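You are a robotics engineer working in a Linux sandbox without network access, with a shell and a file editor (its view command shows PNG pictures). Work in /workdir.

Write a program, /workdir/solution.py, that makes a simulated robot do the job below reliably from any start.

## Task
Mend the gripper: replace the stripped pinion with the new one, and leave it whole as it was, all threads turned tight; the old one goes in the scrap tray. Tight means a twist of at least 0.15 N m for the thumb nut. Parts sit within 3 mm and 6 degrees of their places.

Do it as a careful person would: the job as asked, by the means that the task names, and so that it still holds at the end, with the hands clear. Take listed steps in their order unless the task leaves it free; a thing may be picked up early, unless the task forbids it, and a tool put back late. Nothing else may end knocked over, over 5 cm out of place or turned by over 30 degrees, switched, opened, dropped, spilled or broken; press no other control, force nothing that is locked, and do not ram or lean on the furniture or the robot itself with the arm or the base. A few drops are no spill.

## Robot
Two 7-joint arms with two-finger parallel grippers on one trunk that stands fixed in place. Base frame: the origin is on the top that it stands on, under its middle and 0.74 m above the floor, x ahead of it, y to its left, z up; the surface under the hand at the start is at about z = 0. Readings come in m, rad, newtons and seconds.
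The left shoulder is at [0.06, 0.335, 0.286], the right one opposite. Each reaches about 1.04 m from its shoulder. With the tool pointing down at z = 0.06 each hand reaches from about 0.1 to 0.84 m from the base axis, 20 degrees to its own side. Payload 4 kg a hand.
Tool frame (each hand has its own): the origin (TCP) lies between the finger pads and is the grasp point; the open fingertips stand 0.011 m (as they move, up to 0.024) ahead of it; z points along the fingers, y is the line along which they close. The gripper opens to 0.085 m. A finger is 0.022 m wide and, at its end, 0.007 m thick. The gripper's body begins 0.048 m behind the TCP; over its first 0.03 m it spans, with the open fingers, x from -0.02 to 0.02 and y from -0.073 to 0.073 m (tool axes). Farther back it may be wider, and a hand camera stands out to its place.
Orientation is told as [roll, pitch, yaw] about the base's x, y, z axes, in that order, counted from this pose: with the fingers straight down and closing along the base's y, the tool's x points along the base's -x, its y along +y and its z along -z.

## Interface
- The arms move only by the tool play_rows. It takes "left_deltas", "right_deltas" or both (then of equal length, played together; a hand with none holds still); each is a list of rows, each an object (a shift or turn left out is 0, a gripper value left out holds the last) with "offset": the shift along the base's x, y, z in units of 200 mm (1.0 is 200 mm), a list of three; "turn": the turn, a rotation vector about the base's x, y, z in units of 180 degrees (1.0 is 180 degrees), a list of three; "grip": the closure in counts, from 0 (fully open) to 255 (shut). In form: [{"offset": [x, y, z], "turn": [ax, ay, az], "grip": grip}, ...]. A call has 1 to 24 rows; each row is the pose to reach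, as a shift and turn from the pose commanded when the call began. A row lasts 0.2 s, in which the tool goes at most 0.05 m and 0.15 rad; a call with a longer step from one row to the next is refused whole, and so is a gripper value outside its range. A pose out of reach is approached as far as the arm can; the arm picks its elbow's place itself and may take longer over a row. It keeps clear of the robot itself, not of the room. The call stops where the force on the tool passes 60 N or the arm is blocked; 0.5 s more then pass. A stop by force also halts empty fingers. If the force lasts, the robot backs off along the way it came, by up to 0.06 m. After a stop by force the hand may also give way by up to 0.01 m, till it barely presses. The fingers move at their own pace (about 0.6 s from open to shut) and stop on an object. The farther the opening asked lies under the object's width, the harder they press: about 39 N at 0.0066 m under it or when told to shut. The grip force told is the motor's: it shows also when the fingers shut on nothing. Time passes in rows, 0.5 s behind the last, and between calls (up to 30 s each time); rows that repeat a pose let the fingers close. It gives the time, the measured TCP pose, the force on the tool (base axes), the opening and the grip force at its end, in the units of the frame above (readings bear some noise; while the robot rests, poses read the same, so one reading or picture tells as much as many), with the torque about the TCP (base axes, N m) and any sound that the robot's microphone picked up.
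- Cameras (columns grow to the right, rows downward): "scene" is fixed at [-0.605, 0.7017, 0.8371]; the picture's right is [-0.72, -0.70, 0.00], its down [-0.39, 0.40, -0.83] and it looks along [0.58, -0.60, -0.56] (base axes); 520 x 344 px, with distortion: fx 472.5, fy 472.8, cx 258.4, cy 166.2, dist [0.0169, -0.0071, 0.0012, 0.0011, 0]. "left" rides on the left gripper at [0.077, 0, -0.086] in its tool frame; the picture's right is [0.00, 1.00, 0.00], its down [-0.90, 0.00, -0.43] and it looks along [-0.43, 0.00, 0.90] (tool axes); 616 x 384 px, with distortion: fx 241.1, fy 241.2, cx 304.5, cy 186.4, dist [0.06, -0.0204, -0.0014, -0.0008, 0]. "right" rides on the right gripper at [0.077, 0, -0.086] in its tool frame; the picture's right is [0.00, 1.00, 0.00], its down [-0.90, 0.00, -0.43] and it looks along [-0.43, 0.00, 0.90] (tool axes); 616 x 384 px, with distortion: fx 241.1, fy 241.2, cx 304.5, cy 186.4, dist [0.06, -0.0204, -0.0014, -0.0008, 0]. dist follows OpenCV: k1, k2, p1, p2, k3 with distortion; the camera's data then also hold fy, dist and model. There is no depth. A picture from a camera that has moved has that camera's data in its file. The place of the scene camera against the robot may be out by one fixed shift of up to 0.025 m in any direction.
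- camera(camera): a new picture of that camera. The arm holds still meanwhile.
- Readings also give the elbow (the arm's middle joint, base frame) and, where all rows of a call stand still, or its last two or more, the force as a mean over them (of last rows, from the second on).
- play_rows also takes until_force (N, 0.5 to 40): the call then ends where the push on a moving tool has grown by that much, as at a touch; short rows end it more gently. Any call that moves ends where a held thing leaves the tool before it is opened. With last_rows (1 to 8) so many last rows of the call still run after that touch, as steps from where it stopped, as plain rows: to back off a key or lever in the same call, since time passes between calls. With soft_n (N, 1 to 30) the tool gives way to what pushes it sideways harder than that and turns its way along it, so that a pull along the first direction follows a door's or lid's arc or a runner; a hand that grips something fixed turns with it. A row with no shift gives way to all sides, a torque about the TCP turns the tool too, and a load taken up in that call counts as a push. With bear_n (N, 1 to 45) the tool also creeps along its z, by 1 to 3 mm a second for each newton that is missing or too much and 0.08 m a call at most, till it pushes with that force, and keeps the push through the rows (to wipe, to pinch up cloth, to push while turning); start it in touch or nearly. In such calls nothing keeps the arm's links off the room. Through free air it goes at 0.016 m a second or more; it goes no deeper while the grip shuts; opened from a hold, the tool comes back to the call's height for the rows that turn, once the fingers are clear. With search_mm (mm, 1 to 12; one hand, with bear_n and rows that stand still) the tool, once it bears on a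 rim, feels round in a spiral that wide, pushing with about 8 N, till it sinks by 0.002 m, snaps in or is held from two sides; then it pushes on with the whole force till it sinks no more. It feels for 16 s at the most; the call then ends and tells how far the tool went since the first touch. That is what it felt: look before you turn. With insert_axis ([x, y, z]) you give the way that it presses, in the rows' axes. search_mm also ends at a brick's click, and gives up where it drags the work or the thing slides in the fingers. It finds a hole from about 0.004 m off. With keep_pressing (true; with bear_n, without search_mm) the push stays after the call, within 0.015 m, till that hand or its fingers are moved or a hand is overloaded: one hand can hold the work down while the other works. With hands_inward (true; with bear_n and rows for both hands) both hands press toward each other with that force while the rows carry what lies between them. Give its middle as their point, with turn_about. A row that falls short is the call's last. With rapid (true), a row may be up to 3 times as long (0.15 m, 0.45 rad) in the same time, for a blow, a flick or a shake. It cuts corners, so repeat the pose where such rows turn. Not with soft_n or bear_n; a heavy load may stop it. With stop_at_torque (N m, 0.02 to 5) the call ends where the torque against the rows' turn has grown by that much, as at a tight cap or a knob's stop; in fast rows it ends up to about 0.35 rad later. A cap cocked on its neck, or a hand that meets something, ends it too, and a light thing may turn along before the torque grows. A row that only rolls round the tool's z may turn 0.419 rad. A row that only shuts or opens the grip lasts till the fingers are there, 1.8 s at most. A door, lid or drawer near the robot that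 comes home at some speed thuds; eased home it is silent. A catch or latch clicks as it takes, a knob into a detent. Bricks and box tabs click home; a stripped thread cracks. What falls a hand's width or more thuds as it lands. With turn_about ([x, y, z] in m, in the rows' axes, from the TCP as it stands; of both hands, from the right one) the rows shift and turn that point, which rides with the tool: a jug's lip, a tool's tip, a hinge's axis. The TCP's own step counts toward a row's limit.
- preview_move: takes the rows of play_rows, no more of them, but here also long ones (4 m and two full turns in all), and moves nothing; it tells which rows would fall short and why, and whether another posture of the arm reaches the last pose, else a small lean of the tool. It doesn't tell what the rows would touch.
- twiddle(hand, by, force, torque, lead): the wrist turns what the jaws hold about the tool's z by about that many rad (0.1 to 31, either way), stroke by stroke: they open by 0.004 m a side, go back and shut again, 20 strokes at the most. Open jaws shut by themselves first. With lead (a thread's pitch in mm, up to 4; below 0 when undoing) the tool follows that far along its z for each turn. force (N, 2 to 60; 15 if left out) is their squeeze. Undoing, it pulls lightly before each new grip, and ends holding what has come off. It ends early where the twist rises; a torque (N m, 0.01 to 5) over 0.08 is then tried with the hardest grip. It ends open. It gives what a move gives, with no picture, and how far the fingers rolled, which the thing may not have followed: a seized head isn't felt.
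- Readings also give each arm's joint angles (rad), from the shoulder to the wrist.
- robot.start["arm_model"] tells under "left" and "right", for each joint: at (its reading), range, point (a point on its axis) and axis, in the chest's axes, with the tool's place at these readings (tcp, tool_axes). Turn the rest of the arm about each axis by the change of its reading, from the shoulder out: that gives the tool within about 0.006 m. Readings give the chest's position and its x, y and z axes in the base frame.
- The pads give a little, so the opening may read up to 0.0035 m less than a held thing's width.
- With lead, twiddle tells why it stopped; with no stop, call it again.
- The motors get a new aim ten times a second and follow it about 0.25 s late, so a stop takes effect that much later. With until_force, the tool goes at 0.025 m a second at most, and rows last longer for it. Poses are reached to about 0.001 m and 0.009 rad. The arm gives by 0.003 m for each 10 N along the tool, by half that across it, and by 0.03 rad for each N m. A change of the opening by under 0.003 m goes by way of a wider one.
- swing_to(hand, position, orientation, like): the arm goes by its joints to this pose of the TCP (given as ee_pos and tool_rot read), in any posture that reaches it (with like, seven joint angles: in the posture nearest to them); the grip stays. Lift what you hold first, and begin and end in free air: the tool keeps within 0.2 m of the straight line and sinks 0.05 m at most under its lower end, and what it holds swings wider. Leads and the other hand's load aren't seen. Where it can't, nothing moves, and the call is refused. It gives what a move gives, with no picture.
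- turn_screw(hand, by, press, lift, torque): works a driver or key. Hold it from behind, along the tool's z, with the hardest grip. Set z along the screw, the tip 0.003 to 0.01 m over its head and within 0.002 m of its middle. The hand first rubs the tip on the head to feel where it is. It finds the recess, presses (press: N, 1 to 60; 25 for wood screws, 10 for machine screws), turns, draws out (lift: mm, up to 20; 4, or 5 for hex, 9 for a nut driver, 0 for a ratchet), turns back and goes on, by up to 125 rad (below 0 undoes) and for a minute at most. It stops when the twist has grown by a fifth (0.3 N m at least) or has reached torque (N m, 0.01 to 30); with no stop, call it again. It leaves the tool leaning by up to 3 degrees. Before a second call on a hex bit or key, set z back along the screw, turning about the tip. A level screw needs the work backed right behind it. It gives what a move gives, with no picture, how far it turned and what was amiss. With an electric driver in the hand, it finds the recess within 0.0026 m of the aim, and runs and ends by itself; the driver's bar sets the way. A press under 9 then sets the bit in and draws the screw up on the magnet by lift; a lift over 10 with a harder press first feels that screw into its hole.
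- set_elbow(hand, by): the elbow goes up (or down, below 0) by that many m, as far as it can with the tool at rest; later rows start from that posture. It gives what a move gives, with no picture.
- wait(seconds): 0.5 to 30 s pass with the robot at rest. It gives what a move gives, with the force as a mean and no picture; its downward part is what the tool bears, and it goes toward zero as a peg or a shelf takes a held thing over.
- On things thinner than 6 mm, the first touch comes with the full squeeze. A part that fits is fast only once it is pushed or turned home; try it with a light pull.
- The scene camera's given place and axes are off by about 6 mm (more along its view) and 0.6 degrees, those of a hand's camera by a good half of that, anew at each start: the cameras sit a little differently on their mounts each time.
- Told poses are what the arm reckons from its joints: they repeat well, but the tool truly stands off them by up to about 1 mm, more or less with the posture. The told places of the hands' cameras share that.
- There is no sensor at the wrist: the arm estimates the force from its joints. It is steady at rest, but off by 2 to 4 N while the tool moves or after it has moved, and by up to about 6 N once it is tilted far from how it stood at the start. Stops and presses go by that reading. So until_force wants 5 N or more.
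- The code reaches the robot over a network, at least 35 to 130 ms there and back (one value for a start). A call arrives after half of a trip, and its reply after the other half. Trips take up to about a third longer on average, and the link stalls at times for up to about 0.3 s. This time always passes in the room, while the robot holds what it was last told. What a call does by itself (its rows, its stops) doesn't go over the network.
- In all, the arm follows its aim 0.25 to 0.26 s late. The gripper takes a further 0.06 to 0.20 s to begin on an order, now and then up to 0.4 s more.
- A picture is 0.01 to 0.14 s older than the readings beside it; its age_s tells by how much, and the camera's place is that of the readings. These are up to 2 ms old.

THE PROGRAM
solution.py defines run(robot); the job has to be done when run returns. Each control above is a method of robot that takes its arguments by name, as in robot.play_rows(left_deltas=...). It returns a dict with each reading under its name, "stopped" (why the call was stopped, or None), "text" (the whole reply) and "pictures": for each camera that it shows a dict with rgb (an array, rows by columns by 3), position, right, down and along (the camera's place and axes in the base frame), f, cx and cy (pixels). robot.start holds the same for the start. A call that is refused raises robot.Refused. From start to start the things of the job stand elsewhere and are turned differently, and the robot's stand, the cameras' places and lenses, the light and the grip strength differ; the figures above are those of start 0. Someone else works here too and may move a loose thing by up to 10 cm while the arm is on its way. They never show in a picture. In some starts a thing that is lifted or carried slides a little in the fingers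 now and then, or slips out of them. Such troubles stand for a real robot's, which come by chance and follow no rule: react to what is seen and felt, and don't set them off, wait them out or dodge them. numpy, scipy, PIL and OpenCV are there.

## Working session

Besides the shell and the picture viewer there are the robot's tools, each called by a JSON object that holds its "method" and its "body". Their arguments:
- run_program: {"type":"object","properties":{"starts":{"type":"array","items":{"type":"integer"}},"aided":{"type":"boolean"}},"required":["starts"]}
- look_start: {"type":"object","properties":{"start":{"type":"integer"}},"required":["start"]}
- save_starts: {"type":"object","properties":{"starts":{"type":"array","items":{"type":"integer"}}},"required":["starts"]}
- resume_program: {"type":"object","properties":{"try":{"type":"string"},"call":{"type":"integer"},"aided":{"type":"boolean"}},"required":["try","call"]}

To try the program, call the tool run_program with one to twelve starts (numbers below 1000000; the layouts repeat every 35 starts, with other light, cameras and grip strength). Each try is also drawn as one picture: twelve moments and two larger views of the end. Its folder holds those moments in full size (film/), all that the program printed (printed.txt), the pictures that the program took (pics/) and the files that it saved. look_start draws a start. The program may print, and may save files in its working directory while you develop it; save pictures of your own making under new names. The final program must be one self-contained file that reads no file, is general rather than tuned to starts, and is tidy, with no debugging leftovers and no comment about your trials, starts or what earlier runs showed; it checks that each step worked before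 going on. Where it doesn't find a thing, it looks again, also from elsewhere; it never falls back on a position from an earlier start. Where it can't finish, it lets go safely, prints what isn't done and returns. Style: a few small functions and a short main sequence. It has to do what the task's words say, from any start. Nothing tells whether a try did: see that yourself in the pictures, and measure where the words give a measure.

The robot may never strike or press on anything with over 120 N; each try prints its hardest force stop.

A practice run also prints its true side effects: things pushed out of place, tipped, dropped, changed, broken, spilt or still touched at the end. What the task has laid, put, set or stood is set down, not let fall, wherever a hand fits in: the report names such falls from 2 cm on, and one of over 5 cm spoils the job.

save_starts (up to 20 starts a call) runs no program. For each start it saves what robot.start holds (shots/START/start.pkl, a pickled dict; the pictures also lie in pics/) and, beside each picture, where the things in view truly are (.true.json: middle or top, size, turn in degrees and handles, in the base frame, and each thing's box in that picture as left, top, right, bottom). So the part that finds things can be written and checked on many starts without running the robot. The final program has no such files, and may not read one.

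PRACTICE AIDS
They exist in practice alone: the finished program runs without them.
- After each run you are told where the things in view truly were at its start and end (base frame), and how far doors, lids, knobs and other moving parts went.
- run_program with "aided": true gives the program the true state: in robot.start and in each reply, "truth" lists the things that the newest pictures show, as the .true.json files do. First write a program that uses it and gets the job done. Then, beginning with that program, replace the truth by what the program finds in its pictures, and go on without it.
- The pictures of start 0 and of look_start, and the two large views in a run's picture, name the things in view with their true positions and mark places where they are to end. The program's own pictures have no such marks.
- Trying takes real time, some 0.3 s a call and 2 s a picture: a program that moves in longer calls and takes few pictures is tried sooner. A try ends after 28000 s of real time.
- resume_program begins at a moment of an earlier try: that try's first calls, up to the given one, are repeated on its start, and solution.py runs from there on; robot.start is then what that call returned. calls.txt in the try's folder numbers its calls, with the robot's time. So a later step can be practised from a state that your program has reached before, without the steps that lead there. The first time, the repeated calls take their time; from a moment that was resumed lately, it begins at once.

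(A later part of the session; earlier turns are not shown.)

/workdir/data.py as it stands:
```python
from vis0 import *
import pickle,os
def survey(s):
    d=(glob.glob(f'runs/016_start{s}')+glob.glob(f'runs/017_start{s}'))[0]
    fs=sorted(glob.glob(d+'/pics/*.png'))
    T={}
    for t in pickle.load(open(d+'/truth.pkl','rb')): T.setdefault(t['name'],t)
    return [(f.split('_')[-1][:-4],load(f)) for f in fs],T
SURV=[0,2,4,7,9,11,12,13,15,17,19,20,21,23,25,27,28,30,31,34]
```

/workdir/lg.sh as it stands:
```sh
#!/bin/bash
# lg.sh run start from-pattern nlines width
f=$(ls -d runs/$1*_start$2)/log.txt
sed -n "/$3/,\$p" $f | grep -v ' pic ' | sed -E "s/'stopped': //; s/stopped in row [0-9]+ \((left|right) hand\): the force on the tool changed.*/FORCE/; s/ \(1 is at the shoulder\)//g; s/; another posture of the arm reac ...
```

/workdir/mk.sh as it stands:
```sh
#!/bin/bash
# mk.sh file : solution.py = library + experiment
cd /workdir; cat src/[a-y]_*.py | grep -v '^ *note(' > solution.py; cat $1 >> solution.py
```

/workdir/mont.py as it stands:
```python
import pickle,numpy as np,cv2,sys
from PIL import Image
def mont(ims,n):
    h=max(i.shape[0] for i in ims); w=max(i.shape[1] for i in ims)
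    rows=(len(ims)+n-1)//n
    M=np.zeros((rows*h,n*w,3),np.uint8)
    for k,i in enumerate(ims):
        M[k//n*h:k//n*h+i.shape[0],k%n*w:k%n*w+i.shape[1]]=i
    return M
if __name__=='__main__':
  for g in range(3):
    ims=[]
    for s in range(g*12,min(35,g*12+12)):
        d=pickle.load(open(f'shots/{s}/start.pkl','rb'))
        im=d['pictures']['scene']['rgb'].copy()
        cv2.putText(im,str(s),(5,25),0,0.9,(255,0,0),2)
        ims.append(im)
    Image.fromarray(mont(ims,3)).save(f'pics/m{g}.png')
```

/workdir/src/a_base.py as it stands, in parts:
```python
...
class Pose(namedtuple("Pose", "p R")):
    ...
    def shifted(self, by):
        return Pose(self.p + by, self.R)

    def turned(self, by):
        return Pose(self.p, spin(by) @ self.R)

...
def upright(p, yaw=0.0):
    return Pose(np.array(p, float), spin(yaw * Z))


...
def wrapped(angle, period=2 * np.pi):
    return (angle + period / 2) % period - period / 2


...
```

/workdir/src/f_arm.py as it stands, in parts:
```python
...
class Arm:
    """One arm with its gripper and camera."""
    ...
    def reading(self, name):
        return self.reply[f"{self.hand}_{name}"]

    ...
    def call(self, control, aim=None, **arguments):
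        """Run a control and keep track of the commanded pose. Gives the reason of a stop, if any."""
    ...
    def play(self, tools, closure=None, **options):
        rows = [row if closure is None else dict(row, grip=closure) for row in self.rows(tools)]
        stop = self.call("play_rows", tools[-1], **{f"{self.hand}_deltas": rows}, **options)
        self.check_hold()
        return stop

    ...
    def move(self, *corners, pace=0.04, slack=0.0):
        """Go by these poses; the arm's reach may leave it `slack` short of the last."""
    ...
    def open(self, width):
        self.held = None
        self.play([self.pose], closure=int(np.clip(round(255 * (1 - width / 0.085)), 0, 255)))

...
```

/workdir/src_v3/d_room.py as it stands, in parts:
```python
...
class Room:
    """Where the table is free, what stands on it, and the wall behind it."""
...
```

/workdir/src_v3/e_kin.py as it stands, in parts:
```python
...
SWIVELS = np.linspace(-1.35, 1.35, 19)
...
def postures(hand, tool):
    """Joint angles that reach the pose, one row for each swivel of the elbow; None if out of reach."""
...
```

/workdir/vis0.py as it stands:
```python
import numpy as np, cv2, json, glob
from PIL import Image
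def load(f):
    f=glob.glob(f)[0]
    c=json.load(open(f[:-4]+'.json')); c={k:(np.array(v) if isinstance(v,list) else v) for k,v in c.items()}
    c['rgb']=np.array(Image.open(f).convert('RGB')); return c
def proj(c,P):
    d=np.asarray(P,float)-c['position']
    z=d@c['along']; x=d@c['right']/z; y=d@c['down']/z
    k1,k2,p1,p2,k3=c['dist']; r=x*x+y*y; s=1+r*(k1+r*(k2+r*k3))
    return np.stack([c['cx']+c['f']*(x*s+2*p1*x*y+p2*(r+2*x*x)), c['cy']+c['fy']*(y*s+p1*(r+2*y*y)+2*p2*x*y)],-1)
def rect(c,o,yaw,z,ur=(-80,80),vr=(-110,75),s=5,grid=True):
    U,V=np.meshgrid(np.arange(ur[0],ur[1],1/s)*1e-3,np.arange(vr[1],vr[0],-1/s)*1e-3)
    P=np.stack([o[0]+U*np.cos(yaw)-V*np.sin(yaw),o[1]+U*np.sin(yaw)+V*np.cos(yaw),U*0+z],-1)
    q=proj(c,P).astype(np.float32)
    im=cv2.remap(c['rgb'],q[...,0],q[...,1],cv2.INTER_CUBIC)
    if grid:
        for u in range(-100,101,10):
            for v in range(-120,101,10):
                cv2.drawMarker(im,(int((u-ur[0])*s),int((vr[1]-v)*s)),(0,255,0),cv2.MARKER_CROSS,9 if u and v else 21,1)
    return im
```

```bash
cd /workdir && sed -n '100,116p' runs/029_start15/log.txt | grep -v ' pic ' | cut -c1-200; echo; sed -n '214,229p' runs/031_start22/log.txt | grep -v ' pic ' | cut -c1-200; echo;  sed -n '440,540p' runs/031_start25/log.txt | grep -v ' pic ' | cut -c1-170
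```

```text
  #98 t228.9 play_ l  p[0.1812, -0.0672, 0.0753] r[-0.002, 0.0, 0.594] w0.0365 g0 F[2.0, 0.3, -0.6] Mz0.0 q7 0.11 
  #99 t229.7 play_ l  p[0.1812, -0.0672, 0.0754] r[-0.002, 0.0, 0.594] w0.0365 g0 F[2.0, 0.4, -0.1] Mz0.04 q7 0.11 
  #100 t230.9 play_ l  p[0.1812, -0.0672, 0.0754] r[-0.002, 0.0, 0.594] w0.0236 g37 F[1.8, 0.6, 0.2] Mz0.05 q7 0.11 
  #101 t236.4 play_ l  p[0.1812, -0.0674, 0.0755] r[-0.002, 0.002, -2.772] w0.0236 g37 F[0.4, 1.1, 0.9] Mz0.09 q7 -2.667 
  #102 t237.7 play_ l  p[0.1812, -0.0674, 0.0754] r[-0.002, 0.002, -2.774] w0.0357 g0 F[0.7, -0.9, -0.4] Mz0.01 q7 -2.665 
  #103 t240.8 play_ l  p[0.1807, -0.0676, 0.0761] r[0.0, 0.0, 1.0] w0.0357 g0 F[1.2, 1.0, 0.6] Mz0.02 q7 -0.291 
  #104 t241.7 play_ l  p[0.1812, -0.0677, 0.0761] r[0.0, 0.0, 1.004] w0.0357 g0 F[1.3, 1.4, 0.1] Mz0.01 q7 -0.291 
  #105 t242.7 play_ l  p[0.1812, -0.0677, 0.0762] r[0.0, 0.0, 1.004] w0.0239 g38 F[1.0, 1.0, 0.2] Mz0.04 q7 -0.291 
  #106 t243.9 play_ l  p[0.1807, -0.0678, 0.0875] r[0.0, 0.0, 1.004] w0.0239 g38 F[0.2, -0.2, -1.5] Mz-0.02 q7 -0.284 
  #108 t245.1 play_ l  p[0.1808, -0.068, 0.0892] r[0.0, 0.0, 1.004] w0.0239 g38 F[0.3, -0.2, -1.9] Mz-0.08 q7 -0.284 
  #110 t247.8 play_ l  p[0.2364, 0.0122, 0.0892] r[0.007, 0.001, 0.475] w0.0239 g38 F[-0.6, 0.2, -0.7] Mz0.09 q7 0.309 
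  #111 t248.6 play_ l  p[0.2362, 0.0117, 0.0588] r[-0.002, -0.004, 0.475] w0.0239 g38 F[1.2, 0.8, -0.3] Mz0.15 q7 0.284 
  #112 t250.9 play_ l {'until_force': 6} p[0.2382, 0.0103, 0.0315] r[-0.011, -0.01, 0.473] w0.0239 g38 F[1.8, 0.5, 0.9] Mz0.0 q7 0.276 {'stopped': "stopped in row 7 (left hand): the force on the tool 
  #113 t252.5 play_ l  p[0.2371, 0.0107, 0.0318] r[-0.007, -0.006, 0.471] w0.0357 g0 F[0.8, 1.6, -0.8] Mz0.0 q7 0.281 {'the left upper arm leant on something, up to 18 N': '', 'hardest press of base, 
  #114 t253.7 play_ l  p[0.2355, 0.0123, 0.0899] r[-0.003, 0.0, 0.473] w0.0361 g0 F[1.9, -0.1, -1.3] Mz-0.09 q7 0.304 {'the left upper arm leant on something, up to 16 N': '', 'hardest press of base, 
==== take off the second thumb nut t=253.7 cpu=17 fitter=left

  #213 t443.4 play_ l  p[0.1319, -0.1146, 0.1147] r[-0.002, 0.004, 1.426] w0.036 g0 F[-0.6, -0.4, 0.8] Mz0.02 q7 -0.763 
     spot gripper [ 0.127 -0.147  0.   ] -> [ 0.1274 -0.1472  0.    ] -97.7
  #215 t444.6 play_ l  p[0.1318, -0.1147, 0.1145] r[-0.002, 0.002, 1.426] w0.052 g0 F[-0.7, -0.4, 0.7] Mz0.01 q7 -0.763 
  #217 t445.6 play_ l  p[0.1275, -0.1483, 0.0939] r[0.0, -0.002, 1.434] w0.052 g0 F[-2.3, -1.3, 1.5] Mz0.09 q7 -0.723 
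  #219 t446.6 play_ l  p[0.1269, -0.1472, 0.0843] r[-0.002, 0.002, 1.434] w0.0516 g0 F[-0.5, -1.8, 2.4] Mz0.08 q7 -0.731 
  #220 t448.6 play_ l {'until_force': 6} p[0.1276, -0.1473, 0.055] r[-0.004, 0.002, 1.434] w0.052 g0 F[-0.1, -0.7, 2.1] Mz0.02 q7 -0.744 
  #221 t450.1 play_ l  p[0.1271, -0.1476, 0.056] r[-0.002, 0.004, 1.438] w0.0456 g36 F[-1.2, -0.4, 5.0] Mz0.03 q7 -0.747 
  #222 t451.6 play_ l  p[0.1279, -0.1474, 0.0829] r[0.002, 0.0, 1.44] w0.0456 g36 F[-0.4, -1.2, 0.7] Mz-0.03 q7 -0.733 
  #224 t453.8 play_ l  p[0.2526, -0.1, 0.083] r[0.002, 0.0, 0.92] w0.0456 g36 F[-1.4, -0.7, 1.5] Mz0.02 q7 0.026 
  #225 t454.6 play_ l  p[0.2516, -0.0999, 0.0531] r[0.0, 0.0, 0.911] w0.0456 g36 F[-1.3, -1.0, 1.9] Mz0.05 q7 0.023 
  #226 t456.9 play_ l {'until_force': 6} p[0.2588, -0.1017, 0.0269] r[-0.021, -0.005, 0.914] w0.0456 g36 F[-1.7, -1.9, 1.2] Mz-0.02 q7 0.019 {'stopped': "stopped in row 7 (left hand): the force on the
  #227 t458.1 play_ l  p[0.2575, -0.1025, 0.027] r[-0.019, -0.002, 0.909] w0.0576 g0 F[-1.0, -0.3, 0.6] Mz0.0 q7 0.023 {'the left upper arm leant on something, up to 15 N': ''}
  #228 t459.2 play_ l  p[0.2545, -0.1012, 0.0855] r[-0.016, 0.0, 0.908] w0.0576 g0 F[-0.3, -1.2, 0.2] Mz0.02 q7 0.033 {'the left upper arm leant on something, up to 8 N': ''}
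==== put the old pinion in the scrap tray t=459.2 cpu=14 fitter=left

  #433 t762.8 play_ r {'bear_n': np.float64(11.280000000000001), 'stop_at_torque': 0.3} p[0.1789, 0.1022, 0.0688] r[0.0, 0.002, -1.578] w0.0232 g39 F[2.0, 0.9, 2.4] Mz-0.
  #434 t764.0 play_ r  p[0.1789, 0.1023, 0.0687] r[0.0, 0.002, -1.576] w0.0364 g0 F[2.4, 0.5, 1.5] Mz0.08 q7 -0.759 
  #435 t764.8 play_ r  p[0.1787, 0.1018, 0.079] r[0.0, 0.002, -1.576] w0.0364 g0 F[3.2, 0.4, 1.6] Mz-0.1 q7 -0.75 
     wrench 1.1 {'stop_at_torque': 0.3}
  #437 t765.9 play_ r  p[0.1787, 0.1021, 0.1103] r[0.0, 0.004, -1.576] w0.0364 g0 F[0.6, -0.4, 1.2] Mz-0.32 q7 -0.726 
==== screw the second thumb nut tight t=765.9 cpu=22 fitter=right
  #439 t767.4 play_ r  p[0.1557, 0.0457, 0.1146] r[-0.004, 0.002, -1.969] w0.0364 g0 F[1.7, 0.6, 0.4] Mz-0.18 q7 -1.213 
     spot gripper [0.1686 0.0763 0.    ] -> [0.1686 0.0757 0.    ] -111.1
  #441 t768.8 play_ r  p[0.1558, 0.0459, 0.1148] r[-0.004, 0.0, -1.967] w0.0423 g0 F[2.0, 1.1, -0.1] Mz-0.17 q7 -1.208 
  #443 t770.4 play_ r  p[0.2847, 0.1242, 0.1091] r[0.005, -0.005, -2.412] w0.0423 g0 F[1.3, -0.1, 1.4] Mz-0.05 q7 -1.203 
     spot second thumb nut [0.284 0.124 0.   ] -> [0.2832 0.1246 0.    ] -138.1
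  #445 t771.7 play_ r  p[0.283, 0.1239, 0.0743] r[0.002, -0.002, -2.41] w0.0423 g0 F[1.2, 0.2, 1.1] Mz-0.1 q7 -1.237 
     spot second thumb nut [0.2832 0.1246 0.    ] -> [0.2836 0.1248 0.    ] -138.1
  #447 t772.8 play_ r  p[0.2834, 0.1254, 0.059] r[0.002, -0.002, -2.409] w0.0423 g0 F[1.7, 0.3, 1.3] Mz0.15 q7 -1.244 
  #448 t774.5 play_ r {'until_force': 6} p[0.2838, 0.1252, 0.0301] r[0.002, 0.0, -2.41] w0.0423 g0 F[1.2, 0.3, 1.1] Mz0.02 q7 -1.269 
  #449 t775.7 play_ r  p[0.2837, 0.1252, 0.0299] r[0.002, -0.002, -2.41] w0.0241 g38 F[1.7, 0.4, 1.1] Mz0.03 q7 -1.269 
  #450 t776.9 play_ r  p[0.2828, 0.125, 0.0901] r[0.0, -0.002, -2.41] w0.0241 g38 F[0.8, 2.5, 1.1] Mz-0.14 q7 -1.223 
  #452 t780.1 play_ r  p[0.159, 0.0504, 0.0897] r[-0.002, 0.0, -0.855] w0.0241 g39 F[1.3, 2.0, 2.2] Mz-0.1 q7 -0.18 
     in hand [ 0.2  0.  -0. ] 0.00
  #454 t782.0 play_ r {'until_force': 5} p[0.1583, 0.0516, 0.0754] r[0.002, 0.002, -0.857] w0.0241 g39 F[1.3, -0.5, 3.3] Mz0.12 q7 -0.201 {'stopped': "stopped in row 4 (r
  #455 t782.8 play_ r  p[0.1583, 0.0515, 0.0754] r[0.002, 0.002, -0.857] w0.0241 g38 F[1.3, 2.7, 1.9] Mz0.11 q7 -0.199 
  #456 t783.6 play_ r  p[0.159, 0.0504, 0.0754] r[0.002, 0.002, -0.857] w0.0241 g39 F[-0.3, 3.1, 1.4] Mz0.11 q7 -0.197 
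  #457 t784.4 play_ r  p[0.159, 0.0503, 0.0754] r[0.0, 0.002, -0.857] w0.0241 g38 F[-0.3, 3.0, 1.4] Mz0.09 q7 -0.197 
  #458 t789.8 play_ r  p[0.1601, 0.0492, 0.0752] r[-0.003, -0.003, 2.625] w0.0241 g39 F[2.3, -0.5, 2.3] Mz-0.03 q7 -2.765 
  #459 t790.7 play_ r  p[0.16, 0.0492, 0.0751] r[-0.003, -0.003, 2.625] w0.0367 g0 F[1.5, -0.2, 2.3] Mz-0.07 q7 -2.765 
  #460 t794.0 play_ r  p[0.1596, 0.0496, 0.0755] r[-0.004, 0.002, -0.855] w0.0367 g0 F[0.1, 0.3, 1.5] Mz-0.02 q7 -0.195 
  #461 t794.8 play_ r  p[0.1596, 0.0496, 0.0753] r[-0.003, 0.002, -0.859] w0.0367 g0 F[0.4, 0.6, 1.8] Mz0.01 q7 -0.199 
  #462 t795.8 play_ r  p[0.1591, 0.0504, 0.0754] r[-0.003, 0.002, -0.859] w0.0235 g39 F[0.3, 0.9, 2.5] Mz0.01 q7 -0.199 
  #463 t801.2 play_ r  p[0.1596, 0.0491, 0.0749] r[0.0, 0.0, 2.621] w0.0235 g40 F[4.6, -0.8, 2.7] Mz-0.21 q7 -2.789 
  #464 t802.6 play_ r  p[0.1595, 0.0491, 0.0748] r[0.003, 0.0, 2.62] w0.0364 g0 F[2.0, 1.1, 1.4] Mz-0.21 q7 -2.787 
  #465 t805.8 play_ r  p[0.159, 0.0503, 0.0743] r[-0.004, 0.002, -0.853] w0.0364 g0 F[0.8, -0.4, 1.1] Mz-0.18 q7 -0.202 
  #466 t806.6 play_ r  p[0.159, 0.0502, 0.0741] r[-0.003, 0.002, -0.857] w0.0364 g0 F[1.1, -0.7, 1.4] Mz-0.13 q7 -0.206 
  #467 t807.6 play_ r  p[0.1583, 0.0508, 0.0742] r[0.0, -0.004, -0.855] w0.0235 g39 F[-1.0, -2.2, 2.7] Mz-0.2 q7 -0.211 
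  #468 t813.0 play_ r  p[0.1593, 0.0497, 0.0738] r[0.003, 0.004, 2.622] w0.0235 g39 F[4.0, -1.7, 0.0] Mz-0.03 q7 -2.81 
  #469 t814.5 play_ r  p[0.1593, 0.0506, 0.0736] r[-0.002, 0.0, 2.621] w0.0364 g0 F[1.6, -0.2, 0.1] Mz0.07 q7 -2.813 
  #470 t817.7 play_ r  p[0.1589, 0.0509, 0.0739] r[0.0, 0.0, -0.848] w0.0364 g0 F[1.1, -0.1, 1.5] Mz-0.1 q7 -0.209 
  #471 t818.5 play_ r  p[0.1589, 0.0508, 0.074] r[0.0, -0.002, -0.854] w0.0364 g0 F[1.0, 0.4, 1.3] Mz-0.08 q7 -0.213 
  #472 t819.7 play_ r  p[0.1584, 0.0504, 0.0743] r[-0.001, -0.002, -0.852] w0.0241 g39 F[-0.1, -0.8, 2.2] Mz-0.13 q7 -0.211 
  #473 t825.1 play_ r  p[0.1587, 0.0503, 0.0739] r[0.0, -0.004, 2.623] w0.0241 g39 F[1.3, -1.3, 2.4] Mz-0.12 q7 -2.829 
  #474 t826.1 play_ r  p[0.1587, 0.0504, 0.0739] r[0.0, -0.004, 2.623] w0.0367 g0 F[0.9, 1.3, 1.5] Mz-0.13 q7 -2.829 
  #475 t829.4 play_ r  p[0.1586, 0.0509, 0.0735] r[-0.003, 0.0, -0.852] w0.0367 g0 F[1.2, -0.3, 1.6] Mz-0.04 q7 -0.216 
  #476 t830.1 play_ r  p[0.1587, 0.051, 0.0735] r[-0.004, -0.002, -0.857] w0.0367 g0 F[1.2, -0.3, 0.9] Mz0.02 q7 -0.22 
  #477 t831.3 play_ r  p[0.1583, 0.0507, 0.0736] r[-0.004, -0.002, -0.857] w0.0232 g38 F[-0.1, -1.6, 1.2] Mz-0.04 q7 -0.22 
  #478 t836.7 play_ r  p[0.1595, 0.05, 0.0731] r[0.002, -0.002, 2.625] w0.0232 g39 F[0.2, -0.5, 2.4] Mz-0.02 q7 -2.847 
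  #479 t837.9 play_ r  p[0.1594, 0.0503, 0.073] r[0.004, -0.002, 2.623] w0.0364 g0 F[-0.1, 0.1, 2.2] Mz0.02 q7 -2.847 
  #480 t841.2 play_ r  p[0.159, 0.0508, 0.0733] r[-0.002, 0.0, -0.854] w0.0364 g0 F[0.4, 0.5, 1.0] Mz-0.01 q7 -0.225 
  #481 t842.0 play_ r  p[0.159, 0.0508, 0.0732] r[-0.002, 0.0, -0.857] w0.0364 g0 F[0.5, 0.1, 1.2] Mz-0.04 q7 -0.229 
  #482 t843.2 play_ r  p[0.1588, 0.0506, 0.0733] r[-0.004, 0.0, -0.857] w0.0235 g39 F[-0.6, -1.4, 1.6] Mz-0.11 q7 -0.229 
  #483 t848.6 play_ r  p[0.1589, 0.0506, 0.0729] r[0.0, -0.002, 2.625] w0.0235 g39 F[2.7, -0.1, 1.5] Mz-0.26 q7 -2.873 
  #484 t849.6 play_ r  p[0.1589, 0.0506, 0.0729] r[0.0, -0.002, 2.625] w0.0356 g0 F[2.3, 0.1, 1.2] Mz-0.21 q7 -2.873 
  #485 t852.9 play_ r  p[0.1591, 0.0508, 0.0729] r[-0.002, 0.002, -0.857] w0.0356 g0 F[1.1, 0.4, 1.3] Mz-0.2 q7 -0.236 
  #486 t853.7 play_ r  p[0.1591, 0.0508, 0.073] r[0.0, 0.0, -0.861] w0.0356 g0 F[1.0, 0.6, 1.5] Mz-0.2 q7 -0.239 
  #487 t854.8 play_ r  p[0.1589, 0.0506, 0.0731] r[-0.002, 0.0, -0.861] w0.0241 g39 F[0.1, -0.4, 1.8] Mz-0.19 q7 -0.239 
  #488 t860.2 play_ r  p[0.1592, 0.0506, 0.0727] r[0.002, -0.001, 2.621] w0.0241 g39 F[1.5, 0.8, 3.0] Mz0.05 q7 -2.892 
  #489 t861.4 play_ r  p[0.1592, 0.0506, 0.0726] r[0.002, -0.001, 2.621] w0.0356 g0 F[1.0, 0.9, 3.1] Mz0.01 q7 -2.892 
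  #490 t864.7 play_ r  p[0.1591, 0.0505, 0.0726] r[0.0, 0.003, -0.852] w0.0356 g0 F[1.1, 0.7, 3.0] Mz-0.07 q7 -0.239 
  #491 t865.5 play_ r  p[0.1591, 0.0504, 0.0725] r[0.0, 0.002, -0.857] w0.0356 g0 F[1.1, 0.4, 2.8] Mz-0.1 q7 -0.244 
  #492 t866.7 play_ r  p[0.1591, 0.0504, 0.0725] r[0.0, 0.002, -0.857] w0.0232 g39 F[1.0, 0.5, 3.0] Mz-0.14 q7 -0.244 
  #493 t872.1 play_ r  p[0.1589, 0.0508, 0.0721] r[0.002, 0.001, 2.621] w0.0232 g38 F[0.1, 1.2, 1.6] Mz-0.13 q7 -2.909 
  #494 t873.1 play_ r  p[0.1589, 0.0507, 0.0721] r[0.002, 0.001, 2.621] w0.0364 g0 F[0.1, 0.8, 1.6] Mz-0.15 q7 -2.909 
  #495 t876.4 play_ r  p[0.1584, 0.0506, 0.072] r[-0.002, 0.002, -0.852] w0.0364 g0 F[1.5, -0.6, 1.2] Mz-0.01 q7 -0.246 
  #496 t877.2 play_ r  p[0.1585, 0.0507, 0.072] r[0.0, 0.002, -0.855] w0.0364 g0 F[1.5, -0.5, 1.1] Mz-0.08 q7 -0.25 
  #497 t878.2 play_ r  p[0.1588, 0.0508, 0.071] r[0.0, 0.002, -0.855] w0.0241 g39 F[1.9, 0.5, 1.3] Mz-0.06 q7 -0.25 
  #498 t883.6 play_ r  p[0.1593, 0.0501, 0.071] r[-0.003, -0.002, 2.622] w0.0241 g38 F[1.2, -0.3, 2.0] Mz-0.23 q7 -2.932 
  #499 t884.6 play_ r  p[0.1593, 0.0501, 0.0709] r[-0.003, -0.002, 2.622] w0.0356 g0 F[1.3, -0.6, 2.0] Mz-0.17 q7 -2.932 
  #500 t887.9 play_ r  p[0.1584, 0.05, 0.0711] r[-0.002, 0.0, -0.855] w0.0356 g0 F[2.3, -0.2, -0.2] Mz-0.05 q7 -0.257 
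  #501 t888.7 play_ r  p[0.1589, 0.05, 0.071] r[-0.002, -0.001, -0.86] w0.0356 g0 F[1.9, 0.1, -0.3] Mz-0.02 q7 -0.258 
  #502 t889.7 play_ r  p[0.159, 0.0502, 0.0712] r[0.0, -0.001, -0.86] w0.0235 g39 F[1.7, 0.2, 0.3] Mz-0.02 q7 -0.258 
  #503 t895.1 play_ r  p[0.1587, 0.0505, 0.0708] r[-0.002, -0.002, 2.62] w0.0235 g39 F[1.9, 1.1, 1.5] Mz-0.09 q7 -2.946 
  #504 t896.1 play_ r  p[0.1587, 0.0505, 0.0708] r[-0.002, -0.002, 2.62] w0.0367 g0 F[2.3, 1.2, 1.4] Mz-0.1 q7 -2.946 
  #505 t899.4 play_ r  p[0.1589, 0.0507, 0.0709] r[0.002, 0.0, -0.853] w0.0367 g0 F[1.6, 0.0, 0.3] Mz-0.05 q7 -0.258 
  #506 t900.2 play_ r  p[0.1591, 0.0506, 0.0706] r[0.002, -0.002, -0.855] w0.0367 g0 F[1.7, 0.3, 0.3] Mz-0.06 q7 -0.262 
  #507 t901.2 play_ r  p[0.159, 0.0505, 0.0707] r[0.0, -0.002, -0.855] w0.0232 g38 F[1.3, -1.1, 0.9] Mz-0.09 q7 -0.262 
  #508 t906.5 play_ r  p[0.1592, 0.0506, 0.0703] r[0.003, -0.002, 2.621] w0.0232 g39 F[1.6, 1.9, 1.9] Mz-0.08 q7 -2.955 
  #509 t907.7 play_ r  p[0.1592, 0.0506, 0.0703] r[0.003, -0.002, 2.624] w0.0364 g0 F[1.1, 1.7, 2.0] Mz-0.11 q7 -2.953 
  #510 t911.1 play_ r  p[0.1602, 0.0502, 0.0716] r[0.005, -0.002, -0.846] w0.0364 g0 F[0.4, -0.4, 0.6] Mz-0.04 q7 -0.257 {'the right upper arm leant on something, up to 9
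  #511 t911.9 play_ r  p[0.1595, 0.0503, 0.0711] r[0.002, 0.002, -0.85] w0.0364 g0 F[0.6, -0.3, 1.2] Mz0.0 q7 -0.26 {'the right upper arm leant on something, up to 9 N': 
  #512 t913.0 play_ r  p[0.159, 0.0499, 0.0707] r[0.002, 0.0, -0.854] w0.0241 g38 F[0.9, -1.1, 1.0] Mz0.01 q7 -0.267 {'the right upper arm leant on something, up to 9 N':
  #513 t918.4 play_ r  p[0.1588, 0.0505, 0.0702] r[0.004, 0.004, 2.622] w0.0241 g38 F[-0.3, 0.3, 1.7] Mz0.0 q7 -2.971 {'the right upper arm leant on something, up to 6 N'
  #514 t919.6 play_ r  p[0.1588, 0.0505, 0.0701] r[0.004, 0.004, 2.622] w0.0367 g0 F[-0.2, 0.3, 1.6] Mz0.05 q7 -2.971 
  #515 t923.1 play_ r  p[0.1607, 0.051, 0.0716] r[0.011, 0.003, -0.853] w0.0367 g0 F[0.8, 1.0, 1.3] Mz-0.11 q7 -0.271 {'the right upper arm leant on something, up to 18 N
  #516 t923.9 play_ r  p[0.1592, 0.0502, 0.0699] r[-0.004, -0.004, -0.86] w0.0367 g0 F[1.9, 0.9, 1.6] Mz-0.09 q7 -0.272 {'the right upper arm leant on something, up to 20
  #517 t925.1 play_ r  p[0.1585, 0.0507, 0.0695] r[-0.002, 0.0, -0.857] w0.0235 g39 F[2.5, 0.6, 1.7] Mz-0.06 q7 -0.272 {'the right upper arm leant on something, up to 18 
  #518 t930.5 play_ r  p[0.1587, 0.0499, 0.0689] r[-0.01, 0.005, 2.621] w0.0235 g38 F[4.4, -0.4, 5.7] Mz-0.08 q7 -3.0 {'the right upper arm leant on something, up to 12 N
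  #519 t932.1 play_ r  p[0.1587, 0.05, 0.0689] r[-0.009, 0.005, 2.621] w0.0364 g0 F[-0.4, -0.1, 3.2] Mz-0.13 q7 -2.998 
  #520 t933.2 play_ r  p[0.1566, 0.0497, 0.1091] r[-0.012, 0.002, 2.62] w0.0364 g0 F[1.0, -0.2, 0.9] Mz-0.32 q7 -2.964 
  #522 t936.7 play_ r  p[0.1569, 0.0452, 0.1146] r[0.002, -0.005, -1.936] w0.0364 g0 F[1.2, 0.9, 1.2] Mz0.03 q7 -1.328 
     spot gripper [0.1686 0.0757 0.    ] -> [0.1681 0.0747 0.    ] -111.5
  #524 t937.9 play_ r  p[0.1573, 0.0452, 0.1147] r[0.002, -0.005, -1.939] w0.0364 g0 F[1.0, 0.8, 1.5] Mz0.01 q7 -1.33 
  #526 t938.7 play_ r  p[0.1583, 0.0498, 0.0987] r[0.002, -0.005, -1.948] w0.0364 g0 F[2.4, 1.1, 2.2] Mz-0.05 q7 -1.335 
  #528 t940.7 play_ r {'until_force': 6} p[0.1579, 0.0499, 0.069] r[0.002, -0.004, -1.948] w0.0364 g0 F[1.1, 0.5, 1.9] Mz-0.05 q7 -1.353 
  #529 t941.9 play_ r  p[0.1581, 0.0499, 0.0697] r[0.0, 0.001, -1.398] w0.0364 g0 F[1.8, 1.7, 1.7] Mz-0.18 q7 -0.826 {'the right upper arm leant on something, up to 18 N'
  #530 t942.6 play_ r  p[0.1586, 0.05, 0.0695] r[0.002, 0.001, -1.398] w0.0364 g0 F[1.0, 1.9, 1.9] Mz-0.19 q7 -0.826 
  #531 t943.8 play_ r  p[0.1586, 0.05, 0.0696] r[0.0, 0.001, -1.398] w0.0235 g39 F[0.9, 2.2, 1.7] Mz-0.13 q7 -0.824 
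```

```bash
cd /workdir && cat pre.py; head -30 runs/031_start25/calls.txt | cut -c1-200; ls runs/031_start25
```

```text
import glob
exec(''.join(open(f).read() for f in sorted(glob.glob('/workdir/src/[a-y]_*.py'))))
import pickle,time,json
from PIL import Image
from mont import mont
from vis0 import load
np.set_printoptions(precision=2,suppress=True,linewidth=220)
def rot(rpy): return Rotation.from_euler('xyz', rpy).as_matrix() @ TOOL_DOWN
def draw(v,rgb,pts,box=None,s=3,gamma=.7):
    im=cv2.resize((255*(rgb/255.)**gamma).astype(np.uint8),None,fx=s,fy=s,interpolation=cv2.INTER_CUBIC)
    for p in v.pixels(pts): cv2.circle(im,tuple(((p+.5)*s-.5).round().astype(int)),1,(0,255,0),-1)
    if box is not None:
        x0,y0,x1,y1=[max(0,int(b*s)) for b in box]; im=im[y0:y1,x0:x1]
    return im
from scipy.ndimage import map_coordinates
def offsets(v,img,P,N,rng=3.0):
    """sub-pixel edge positions: returns (pixel found, pixel normal, strength); tangent taken from N's perpendicular is supplied by caller"""
    q=v.pixels(P); n=N
    t=np.arange(-rng,rng+.01,.1)
    S=q[:,None]+t[None,:,None]*n[:,None]
    g=cv2.GaussianBlur(img,(0,0),.7)
    val=map_coordinates(g,[S[...,1],S[...,0]],order=3,mode='nearest')
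    d=-np.gradient(val,.1,axis=1); k=d.argmax(1)
    return q+t[k][:,None]*n,d.max(1)*((k>0)&(k<len(t)-1))
from data import survey,SURV
NOM=Pose(np.array([.0768,0,-.0862]),np.column_stack([Y,unit(np.array([-.9025,0,-.4307])),unit(np.array([-.4307,0,.9025]))]))
def calibrated(s):
    L,T=survey(s); V=[]
    for h in ('left','right'):
        vs=[View(p) for n,p in L if n==h]
        m=View([p for n,p in L if n==h][0]); m.rgb=np.mean([v.rgb for v in vs],0); m.camera=NOM
        P,q=fit(m,[('dark',pads(.0852))],upright((0,0,0)),(.009,.009,.012,0,0,0),(3,1.5))
        P,q=fit(m,[('dark',pads(.0852))],P,(.001,.001,.001,0,0,.015),(1.4,.8))
        for v in vs:
            v.camera=v.told@NOM.inverse()@P.inverse()@NOM
            v.open[(np.arange(384)[:,None]>225)&(np.abs(np.arange(616)-305)>45)]=0; v.open[355:]=0
        V+=vs
    return V+[View(p,.01) for n,p in L if n=='scene'],T
def tpose(t): return upright([*(t.get('centre') or t.get('top'))[:2],0],np.radians(t['yaw']))
def saved_room(s):
    room=Room(); room.free,L,room.wall,P=pickle.load(open(f'pics/room{s}.pkl','rb')); room.leaflet=Pose(*L); room.places={k:Pose(*v) for k,v in P.items()}
    return room
def shots(run):
    out=[]
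    for d in sorted(glob.glob(f'runs/{run}*/D.pkl')):
        D=pickle.load(open(d,'rb'))
        for s in D['shots']: s['run']=d.split('/')[1]; s['D']=D; out.append(s)
    return out
def view_of(s):
    v=View(s['pic']); v.camera=Pose(*s['camera']); v.tool=Pose(*s['tool']); v.open=np.unpackbits(s['open']).reshape(384,616).astype(np.float32); return v
def room_of(s):
    r=Room(); D=s['D']; r.free=np.unpackbits(D['free'])[:450*350].reshape(450,350)>0; r.leaflet=D['leaflet'] and Pose(*D['leaflet']); r.wall=D['wall']; r.places={k:Pose(*v) for k,v in s['places'].items()}; return r
TN={'cover':'window cover','old pinion':'stripped pinion','new pinion':'new pinion','first thumb nut':'thumb nut','second thumb nut':'thumb nut','gripper':'gripper body','scrap tray':'scrap tray'}
def true_of(s,name,near):
    c=[t for t in s['truth'] or [] if t['name']==TN[name] and 'centre' in t]
    return min(c,key=lambda t:length(np.array(t['centre'][:2])-near[:2])) if c else None
def crop(v,s,pose,outlines,half=45,sc=4,text='',gamma=.7):
    pts=np.vstack([pose.at(silhouette(v,o,pose)) for _,o in outlines]) if outlines else np.zeros((0,3))
    c=v.pixels(pose.at((0,0,.01))); c=np.clip(c,(half,half),(616-half,384-half)).round()
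    im=draw(v,s['pic']['rgb'],pts,(c[0]-half,c[1]-half,c[0]+half,c[1]+half),sc,gamma).copy()
    for i,l in enumerate(text.split('\n')): cv2.putText(im,l,(3,14+14*i),0,0.45,(255,255,0),1)
    return im
def show(ims,n=4): Image.fromarray(mont(ims,n)).save('pics/a.png')
1 0.1 s camera
2 0.2 s camera
3 0.4 s camera
4 1.2 s play_rows
5 2.2 s play_rows
6 11.1 s swing_to
7 11.2 s camera
8 17.6 s swing_to
9 17.7 s camera
10 20.2 s swing_to
11 20.5 s camera
12 23.1 s swing_to
13 23.2 s camera
14 23.6 s camera
15 34.9 s swing_to
16 38.0 s swing_to
17 41.1 s swing_to
18 44.8 s swing_to
19 44.9 s preview_move
20 46.9 s play_rows
21 47.0 s camera
22 48.6 s play_rows
23 48.7 s preview_move
24 49.7 s play_rows
25 49.8 s camera
26 51.7 s play_rows
27 52.7 s play_rows
28 53.5 s play_rows
29 54.5 s play_rows
30 59.7 s play_rows
D.pkl
calls.txt
film
film.png
log.txt
pics
printed.txt
solution.py
```

```bash
cd /workdir && head -3 runs/032_start25/calls.txt; grep -n -A3 -B3 "907.7\|908\." runs/032_start25/calls.txt | head -20; cat > x4.py <<'EOF'

def run(robot):
    np.set_printoptions(precision=2, suppress=True, linewidth=200)
    room = Room(); room.leaflet = upright((0.459, 0.022, 0), np.radians(-141)); room.wall = (X, 2.0)
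    arm = Arm(robot, 'right', room)
    def state(tag):
        J = postures(arm.hand, arm.pose); q = arm.joints
        k = np.argmin(np.abs(wrapped(J - q))[:, :4].sum(1))
        print(tag, 't', arm.reply['time'], 'q', q, 'elbow z', arm.reading('elbow')[2], 'swivel', SWIVELS[k].round(2), 'twist', round(arm.wound, 2))
    def roll(angle, step):
        tools = [arm.pose.turned(turn * Z) for turn in np.linspace(0, angle, int(abs(angle) / step) + 2)[1:]]
        for k in range(0, len(tools), 24): arm.play(tools[k:k + 24])
    arm.open(0.036)
    arm.move(arm.pose.shifted(0.03 * Z)); state('up')
    roll(1.3 - arm.wound, 0.12); state('slow')
    for step in 0.12, 0.2, 0.28, 0.38:
        arm.call('set_elbow', hand='right', by=0.4); state('elbow')
        for k in range(2):
            roll(-2.6, step); state(f'- {step}')
            roll(2.6, step); state(f'+ {step}')
    arm.call('set_elbow', hand='right', by=0.4); state('elbow')
    here = arm.pose
    for k in range(2):
        arm.move(here.shifted(0.15 * X)); state('out')
        arm.move(here.shifted(0.15 * X).turned(-1.5 * Z)); state('turn')
        arm.move(here); state('back')
EOF
./mk.sh x4.py
```

```text
1 0.1 s camera
2 0.2 s camera
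3 0.4 s camera
506-506 900.2 s play_rows
507-507 901.2 s play_rows
508-508 906.5 s play_rows
509:509 907.7 s play_rows
510:510 908.5 s play_rows
511-511 909.3 s play_rows
512-512 910.9 s set_elbow
513-513 914.4 s play_rows
```

{"method": "resume_program", "body": {"try": "031_start25", "call": 509}}

```text
start 25: the program ran to its end; ended at 996 s after 31 calls; force stops 0; side effects: none; picture: runs/033_start25/film.png
truly, at the start (base frame, m): gripper body middle [0.175, 0.077, 0.025], turned -109.0 degrees; short rack finger middle [0.111, 0.078, 0.025], turned -109.0 degrees; long rack finger middle [0.142, 0.109, 0.025], turned -109.0 degrees; new pinion middle [-0.097, 0.12, 0.012], turned -90.0 degrees; window cover middle [0.169, 0.079, 0.036], turned -109.0 degrees; thumb nut middle [0.178, 0.104, 0.047], turned -109.0 degrees; thumb nut middle [0.16, 0.053, 0.047], turned -109.0 degrees; stripped pinion middle [0.169, 0.079, 0.032], turned -109.0 degrees; scrap tray top [0.39, 0.416, 0.004], turned -159.0 degrees; leaflet middle [0.459, 0.022, 0.133], turned -141.0 degrees; scrap tray middle [0.39, 0.416, 0.015], turned -159.0 degrees
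truly, at the end (base frame, m): gripper body middle [0.175, 0.073, 0.025], turned -112.0 degrees; short rack finger middle [0.112, 0.076, 0.025], turned -111.0 degrees; long rack finger middle [0.143, 0.104, 0.025], turned -111.0 degrees; new pinion middle [0.169, 0.075, 0.032], turned -84.0 degrees; window cover middle [0.169, 0.075, 0.036], turned -112.0 degrees; thumb nut middle [0.179, 0.1, 0.047], turned -165.0 degrees; thumb nut middle [0.159, 0.05, 0.048], turned -136.0 degrees; stripped pinion middle [0.389, 0.416, 0.016], turned -75.0 degrees; scrap tray top [0.39, 0.416, 0.004], turned -159.0 degrees; leaflet middle [0.459, 0.022, 0.133], turned -141.0 degrees; scrap tray middle [0.39, 0.416, 0.015], turned -159.0 degrees
1.99 -0.33  0.71 -0.97] elbow z 0.6511 swivel -0.15 twist -1.3
+ 0.12 t 929.7 q [ 1.1   0.51 -0.3   1.98  0.24  0.68  1.07] elbow z 0.653 swivel 0.15 twist 1.3
- 0.12 t 934.9 q [ 1.62  0.51  0.43  1.99 -0.32  0.7  -0.97] elbow z 0.652 swivel -0.15 twist -1.3
+ 0.12 t 939.9 q [ 1.09  0.52 -0.3   1.98  0.24  0.68  1.07] elbow z 0.6529 swivel 0.15 twist 1.3
elbow t 940.8 q [ 1.09  0.52 -0.3   1.98  0.24  0.68  1.07] elbow z 0.6529 swivel 0.15 twist 1.3
- 0.2 t 944.2 q [ 1.63  0.51  0.44  1.99 -0.33  0.71 -0.97] elbow z 0.6509 swivel -0.15 twist -1.3
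+ 0.2 t 947.6 q [ 1.09  0.52 -0.31  1.98  0.24  0.68  1.08] elbow z 0.6529 swivel 0.15 twist 1.3
- 0.2 t 951.0 q [ 1.63  0.51  0.43  1.99 -0.32  0.71 -0.98] elbow z 0.6508 swivel -0.15 twist -1.3
+ 0.2 t 954.4 q [ 1.09  0.51 -0.31  1.98  0.24  0.68  1.07] elbow z 0.6528 swivel 0.15 twist 1.3
elbow t 955.2 q [ 1.09  0.51 -0.31  1.98  0.24  0.68  1.07] elbow z 0.6528 swivel 0.15 twist 1.3
- 0.28 t 957.9 q [ 1.63  0.52  0.45  1.99 -0.34  0.71 -0.96] elbow z 0.651 swivel -0.3 twist -1.3
+ 0.28 t 960.7 q [ 1.02  0.53 -0.41  1.98  0.33  0.69  0.99] elbow z 0.6502 swivel 0.15 twist 1.3
- 0.28 t 963.4 q [ 1.57  0.5   0.34  1.99 -0.26  0.69 -1.05] elbow z 0.6531 swivel -0.15 twist -1.3
+ 0.28 t 966.1 q [ 1.01  0.53 -0.42  1.98  0.34  0.69  0.99] elbow z 0.65 swivel 0.15 twist 1.3
elbow t 967.4 q [ 1.17  0.5  -0.2   1.98  0.16  0.67  1.15] elbow z 0.655 swivel 0.15 twist 1.3
- 0.38 t 970.0 q [ 1.93  0.63  0.9   2.   -0.67  0.84 -0.63] elbow z 0.624 swivel -0.45 twist -1.3
+ 0.38 t 972.4 q [ 0.62  0.78 -1.08  1.97  0.88  0.95  0.47] elbow z 0.5889 swivel 0.75 twist 1.3
- 0.38 t 974.8 q [ 1.93  0.63  0.9   2.   -0.67  0.84 -0.63] elbow z 0.6239 swivel -0.45 twist -1.3
+ 0.38 t 977.9 q [ 0.63  0.78 -1.07  1.96  0.87  0.95  0.47] elbow z 0.5899 swivel 0.75 twist 1.3
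elbow t 980.3 q [ 1.15  0.5  -0.23  1.98  0.18  0.67  1.13] elbow z 0.6551 swivel 0.15 twist 1.3
out t 982.5 q [ 0.82  0.61 -0.25  1.77  0.2   0.78  1.45] elbow z 0.632 swivel 0.15 twist 1.62
turn t 985.4 q [ 1.12  0.6   0.19  1.77 -0.14  0.79  0.26] elbow z 0.633 swivel -0.15 twist 0.12
back t 988.4 q [ 1.15  0.5  -0.23  1.98  0.18  0.67  1.13] elbow z 0.6551 swivel 0.15 twist 1.3
out t 990.0 q [ 0.82  0.61 -0.25  1.77  0.2   0.78  1.45] elbow z 0.6321 swivel 0.15 twist 1.62
turn t 993.0 q [ 1.12  0.59  0.19  1.78 -0.14  0.78  0.26] elbow z 0.6349 swivel -0.15 twist 0.12
back t 996.0 q [ 1.15  0.5  -0.24  1.99  0.19  0.67  1.12] elbow z 0.655 swivel 0.15 twist 1.3
```

```bash
cd /workdir && ./lg.sh 031 27 'look over' 400 230 | awk '/====/||/SETBACK/||/REFUSED/||/swing/||/preview/||/spot/{print NR": "$0}' | head -70
```

```text
1: ==== look over the table t=0 cpu=0 fitter=None
4:   #6 t11.2 swing r  p[.2999,-.1899,.3998] r[.002,.003,-3.136] w.0853 g0 F[.2,.9,.2] Mz.08 q7 -.532 
5:   #8 t17.9 swing l  p[.3002,.1899,.3999] r[.002,-.002,-3.142] w.0853 g0 F[.8,-.2,1.3] Mz-.12 q7 -.52 
6:   #10 t2.5 swing r  p[.1397,-.1707,.4204] r[-.004,-.15,-3.136] w.0853 g0 F[-.3,.1,.3] Mz-.01 q7 -1.023 
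7:   #12 t23.2 swing l  p[.1396,.1702,.42] r[.004,-.148,3.14] w.0853 g0 F[.3,1.0,-.9] Mz.04 q7 -1.031 
8: ==== take off the first thumb nut t=23.2 cpu=10 fitter=right
9:   #15 t35.7 swing l  p[.266,.2939,.4205] r[.031,-.085,-2.608] w.0853 g0 F[.6,-.1,.5] Mz-.09 q7 -.66 
10:   #16 t38.8 swing l  p[.2468,.4932,.4213] r[.023,-.038,-2.073] w.0853 g0 F[.2,-.2,-.3] Mz-.11 q7 -.332 
11:   #17 t41.9 swing l  p[.0511,.6152,.42] r[.005,-.002,-1.546] w.0853 g0 F[-.8,-.6,.3] Mz-.06 q7 .01 
12:   #18 t49.2 swing r  p[.2143,.1102,.3702] r[.002,-.005,-.52] w.0853 g0 F[-.7,-1.4,.0] Mz.01 q7 1.204 
14:      spot gripper [.185  .1262 .    ] -> [.1843 .1276 .    ] 15.0
105: ==== take off the second thumb nut t=241.7 cpu=12 fitter=right
107:      spot gripper [.1843 .1276 .    ] -> [.1837 .1269 .    ] 151.1
198: ==== take off the cover t=433.9 cpu=13 fitter=right
200:      spot gripper [.1837 .1269 .    ] -> [.1849 .1303 .    ] 157.1
212: ==== put the old pinion in the scrap tray t=453.6 cpu=14 fitter=right
214:      spot gripper [.1849 .1303 .    ] -> [.1851 .1303 .    ] 157.1
222:      spot scrap tray [ .206  -.0724  .    ] -> [ .2055 -.0733  .    ] 101.0
228: ==== fit the new pinion t=476.3 cpu=14 fitter=right
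230:      spot gripper [.1851 .1303 .    ] -> [.185  .1304 .    ] 157.0
232:   preview short ["row 3 (row 3: the arm would meet the robot's body; short by .028 m and .559 rad AP)"]
234:   #260 t493.3 swing r  p[.1097,-.1934,.4202] r[.002,-.002,-1.908] w.04 g0 F[1.0,-.2,1.1] Mz-.04 q7 .017 
235:   #261 t495.7 swing r  p[.1259,.0466,.3905] r[.103,.271,-2.1] w.04 g0 F[-.8,-.3,1.0] Mz-.11 q7 -.579 
236:   REFUSED swing_to it found no way there; nothing moved
237: ==== SETBACK swing_to was refused: it found no way there; nothing moved t=495.7 cpu=18 fitter=right
238:   #262 t498.4 swing r  p[.1085,-.1939,.4204] r[.0,.003,-1.906] w.04 g0 F[-.2,.5,.5] Mz-.1 q7 .01 
239:   #263 t503.2 swing r  p[.2155,.1181,.3695] r[.0,.0,-.405] w.04 g0 F[-.5,-.1,.7] Mz.0 q7 1.316 
241:      spot gripper [.185  .1304 .    ] -> [.185  .1305 .    ] 157.0
244:      spot new pinion [-.0419  .3088  .    ] -> [-.042   .3104  .    ] -2.7
246:      spot new pinion [-.042   .3104  .    ] -> [-.042   .3102  .    ] -3.3
251:   preview short ['row 2,3 (row 2: the arm would meet the other arm; short by .018 m and .593 rad AP)']
253:   REFUSED swing_to it found no way there; nothing moved
254: ==== SETBACK swing_to was refused: it found no way there; nothing moved t=523.5 cpu=21 fitter=right
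256:   REFUSED swing_to it found no way there; nothing moved
257: ==== SETBACK swing_to was refused: it found no way there; nothing moved t=524.4 cpu=22 fitter=right
259:   REFUSED swing_to it found no way there; nothing moved
260: ==== SETBACK swing_to was refused: it found no way there; nothing moved t=526.1 cpu=23 fitter=right
262:   REFUSED swing_to it found no way there; nothing moved
263: ==== SETBACK swing_to was refused: it found no way there; nothing moved t=527.8 cpu=24 fitter=right
265:   REFUSED swing_to it found no way there; nothing moved
266: ==== SETBACK swing_to was refused: it found no way there; nothing moved t=529.5 cpu=25 fitter=right
268:   REFUSED swing_to it found no way there; nothing moved
269: ==== SETBACK swing_to was refused: it found no way there; nothing moved t=531.1 cpu=25 fitter=right
```

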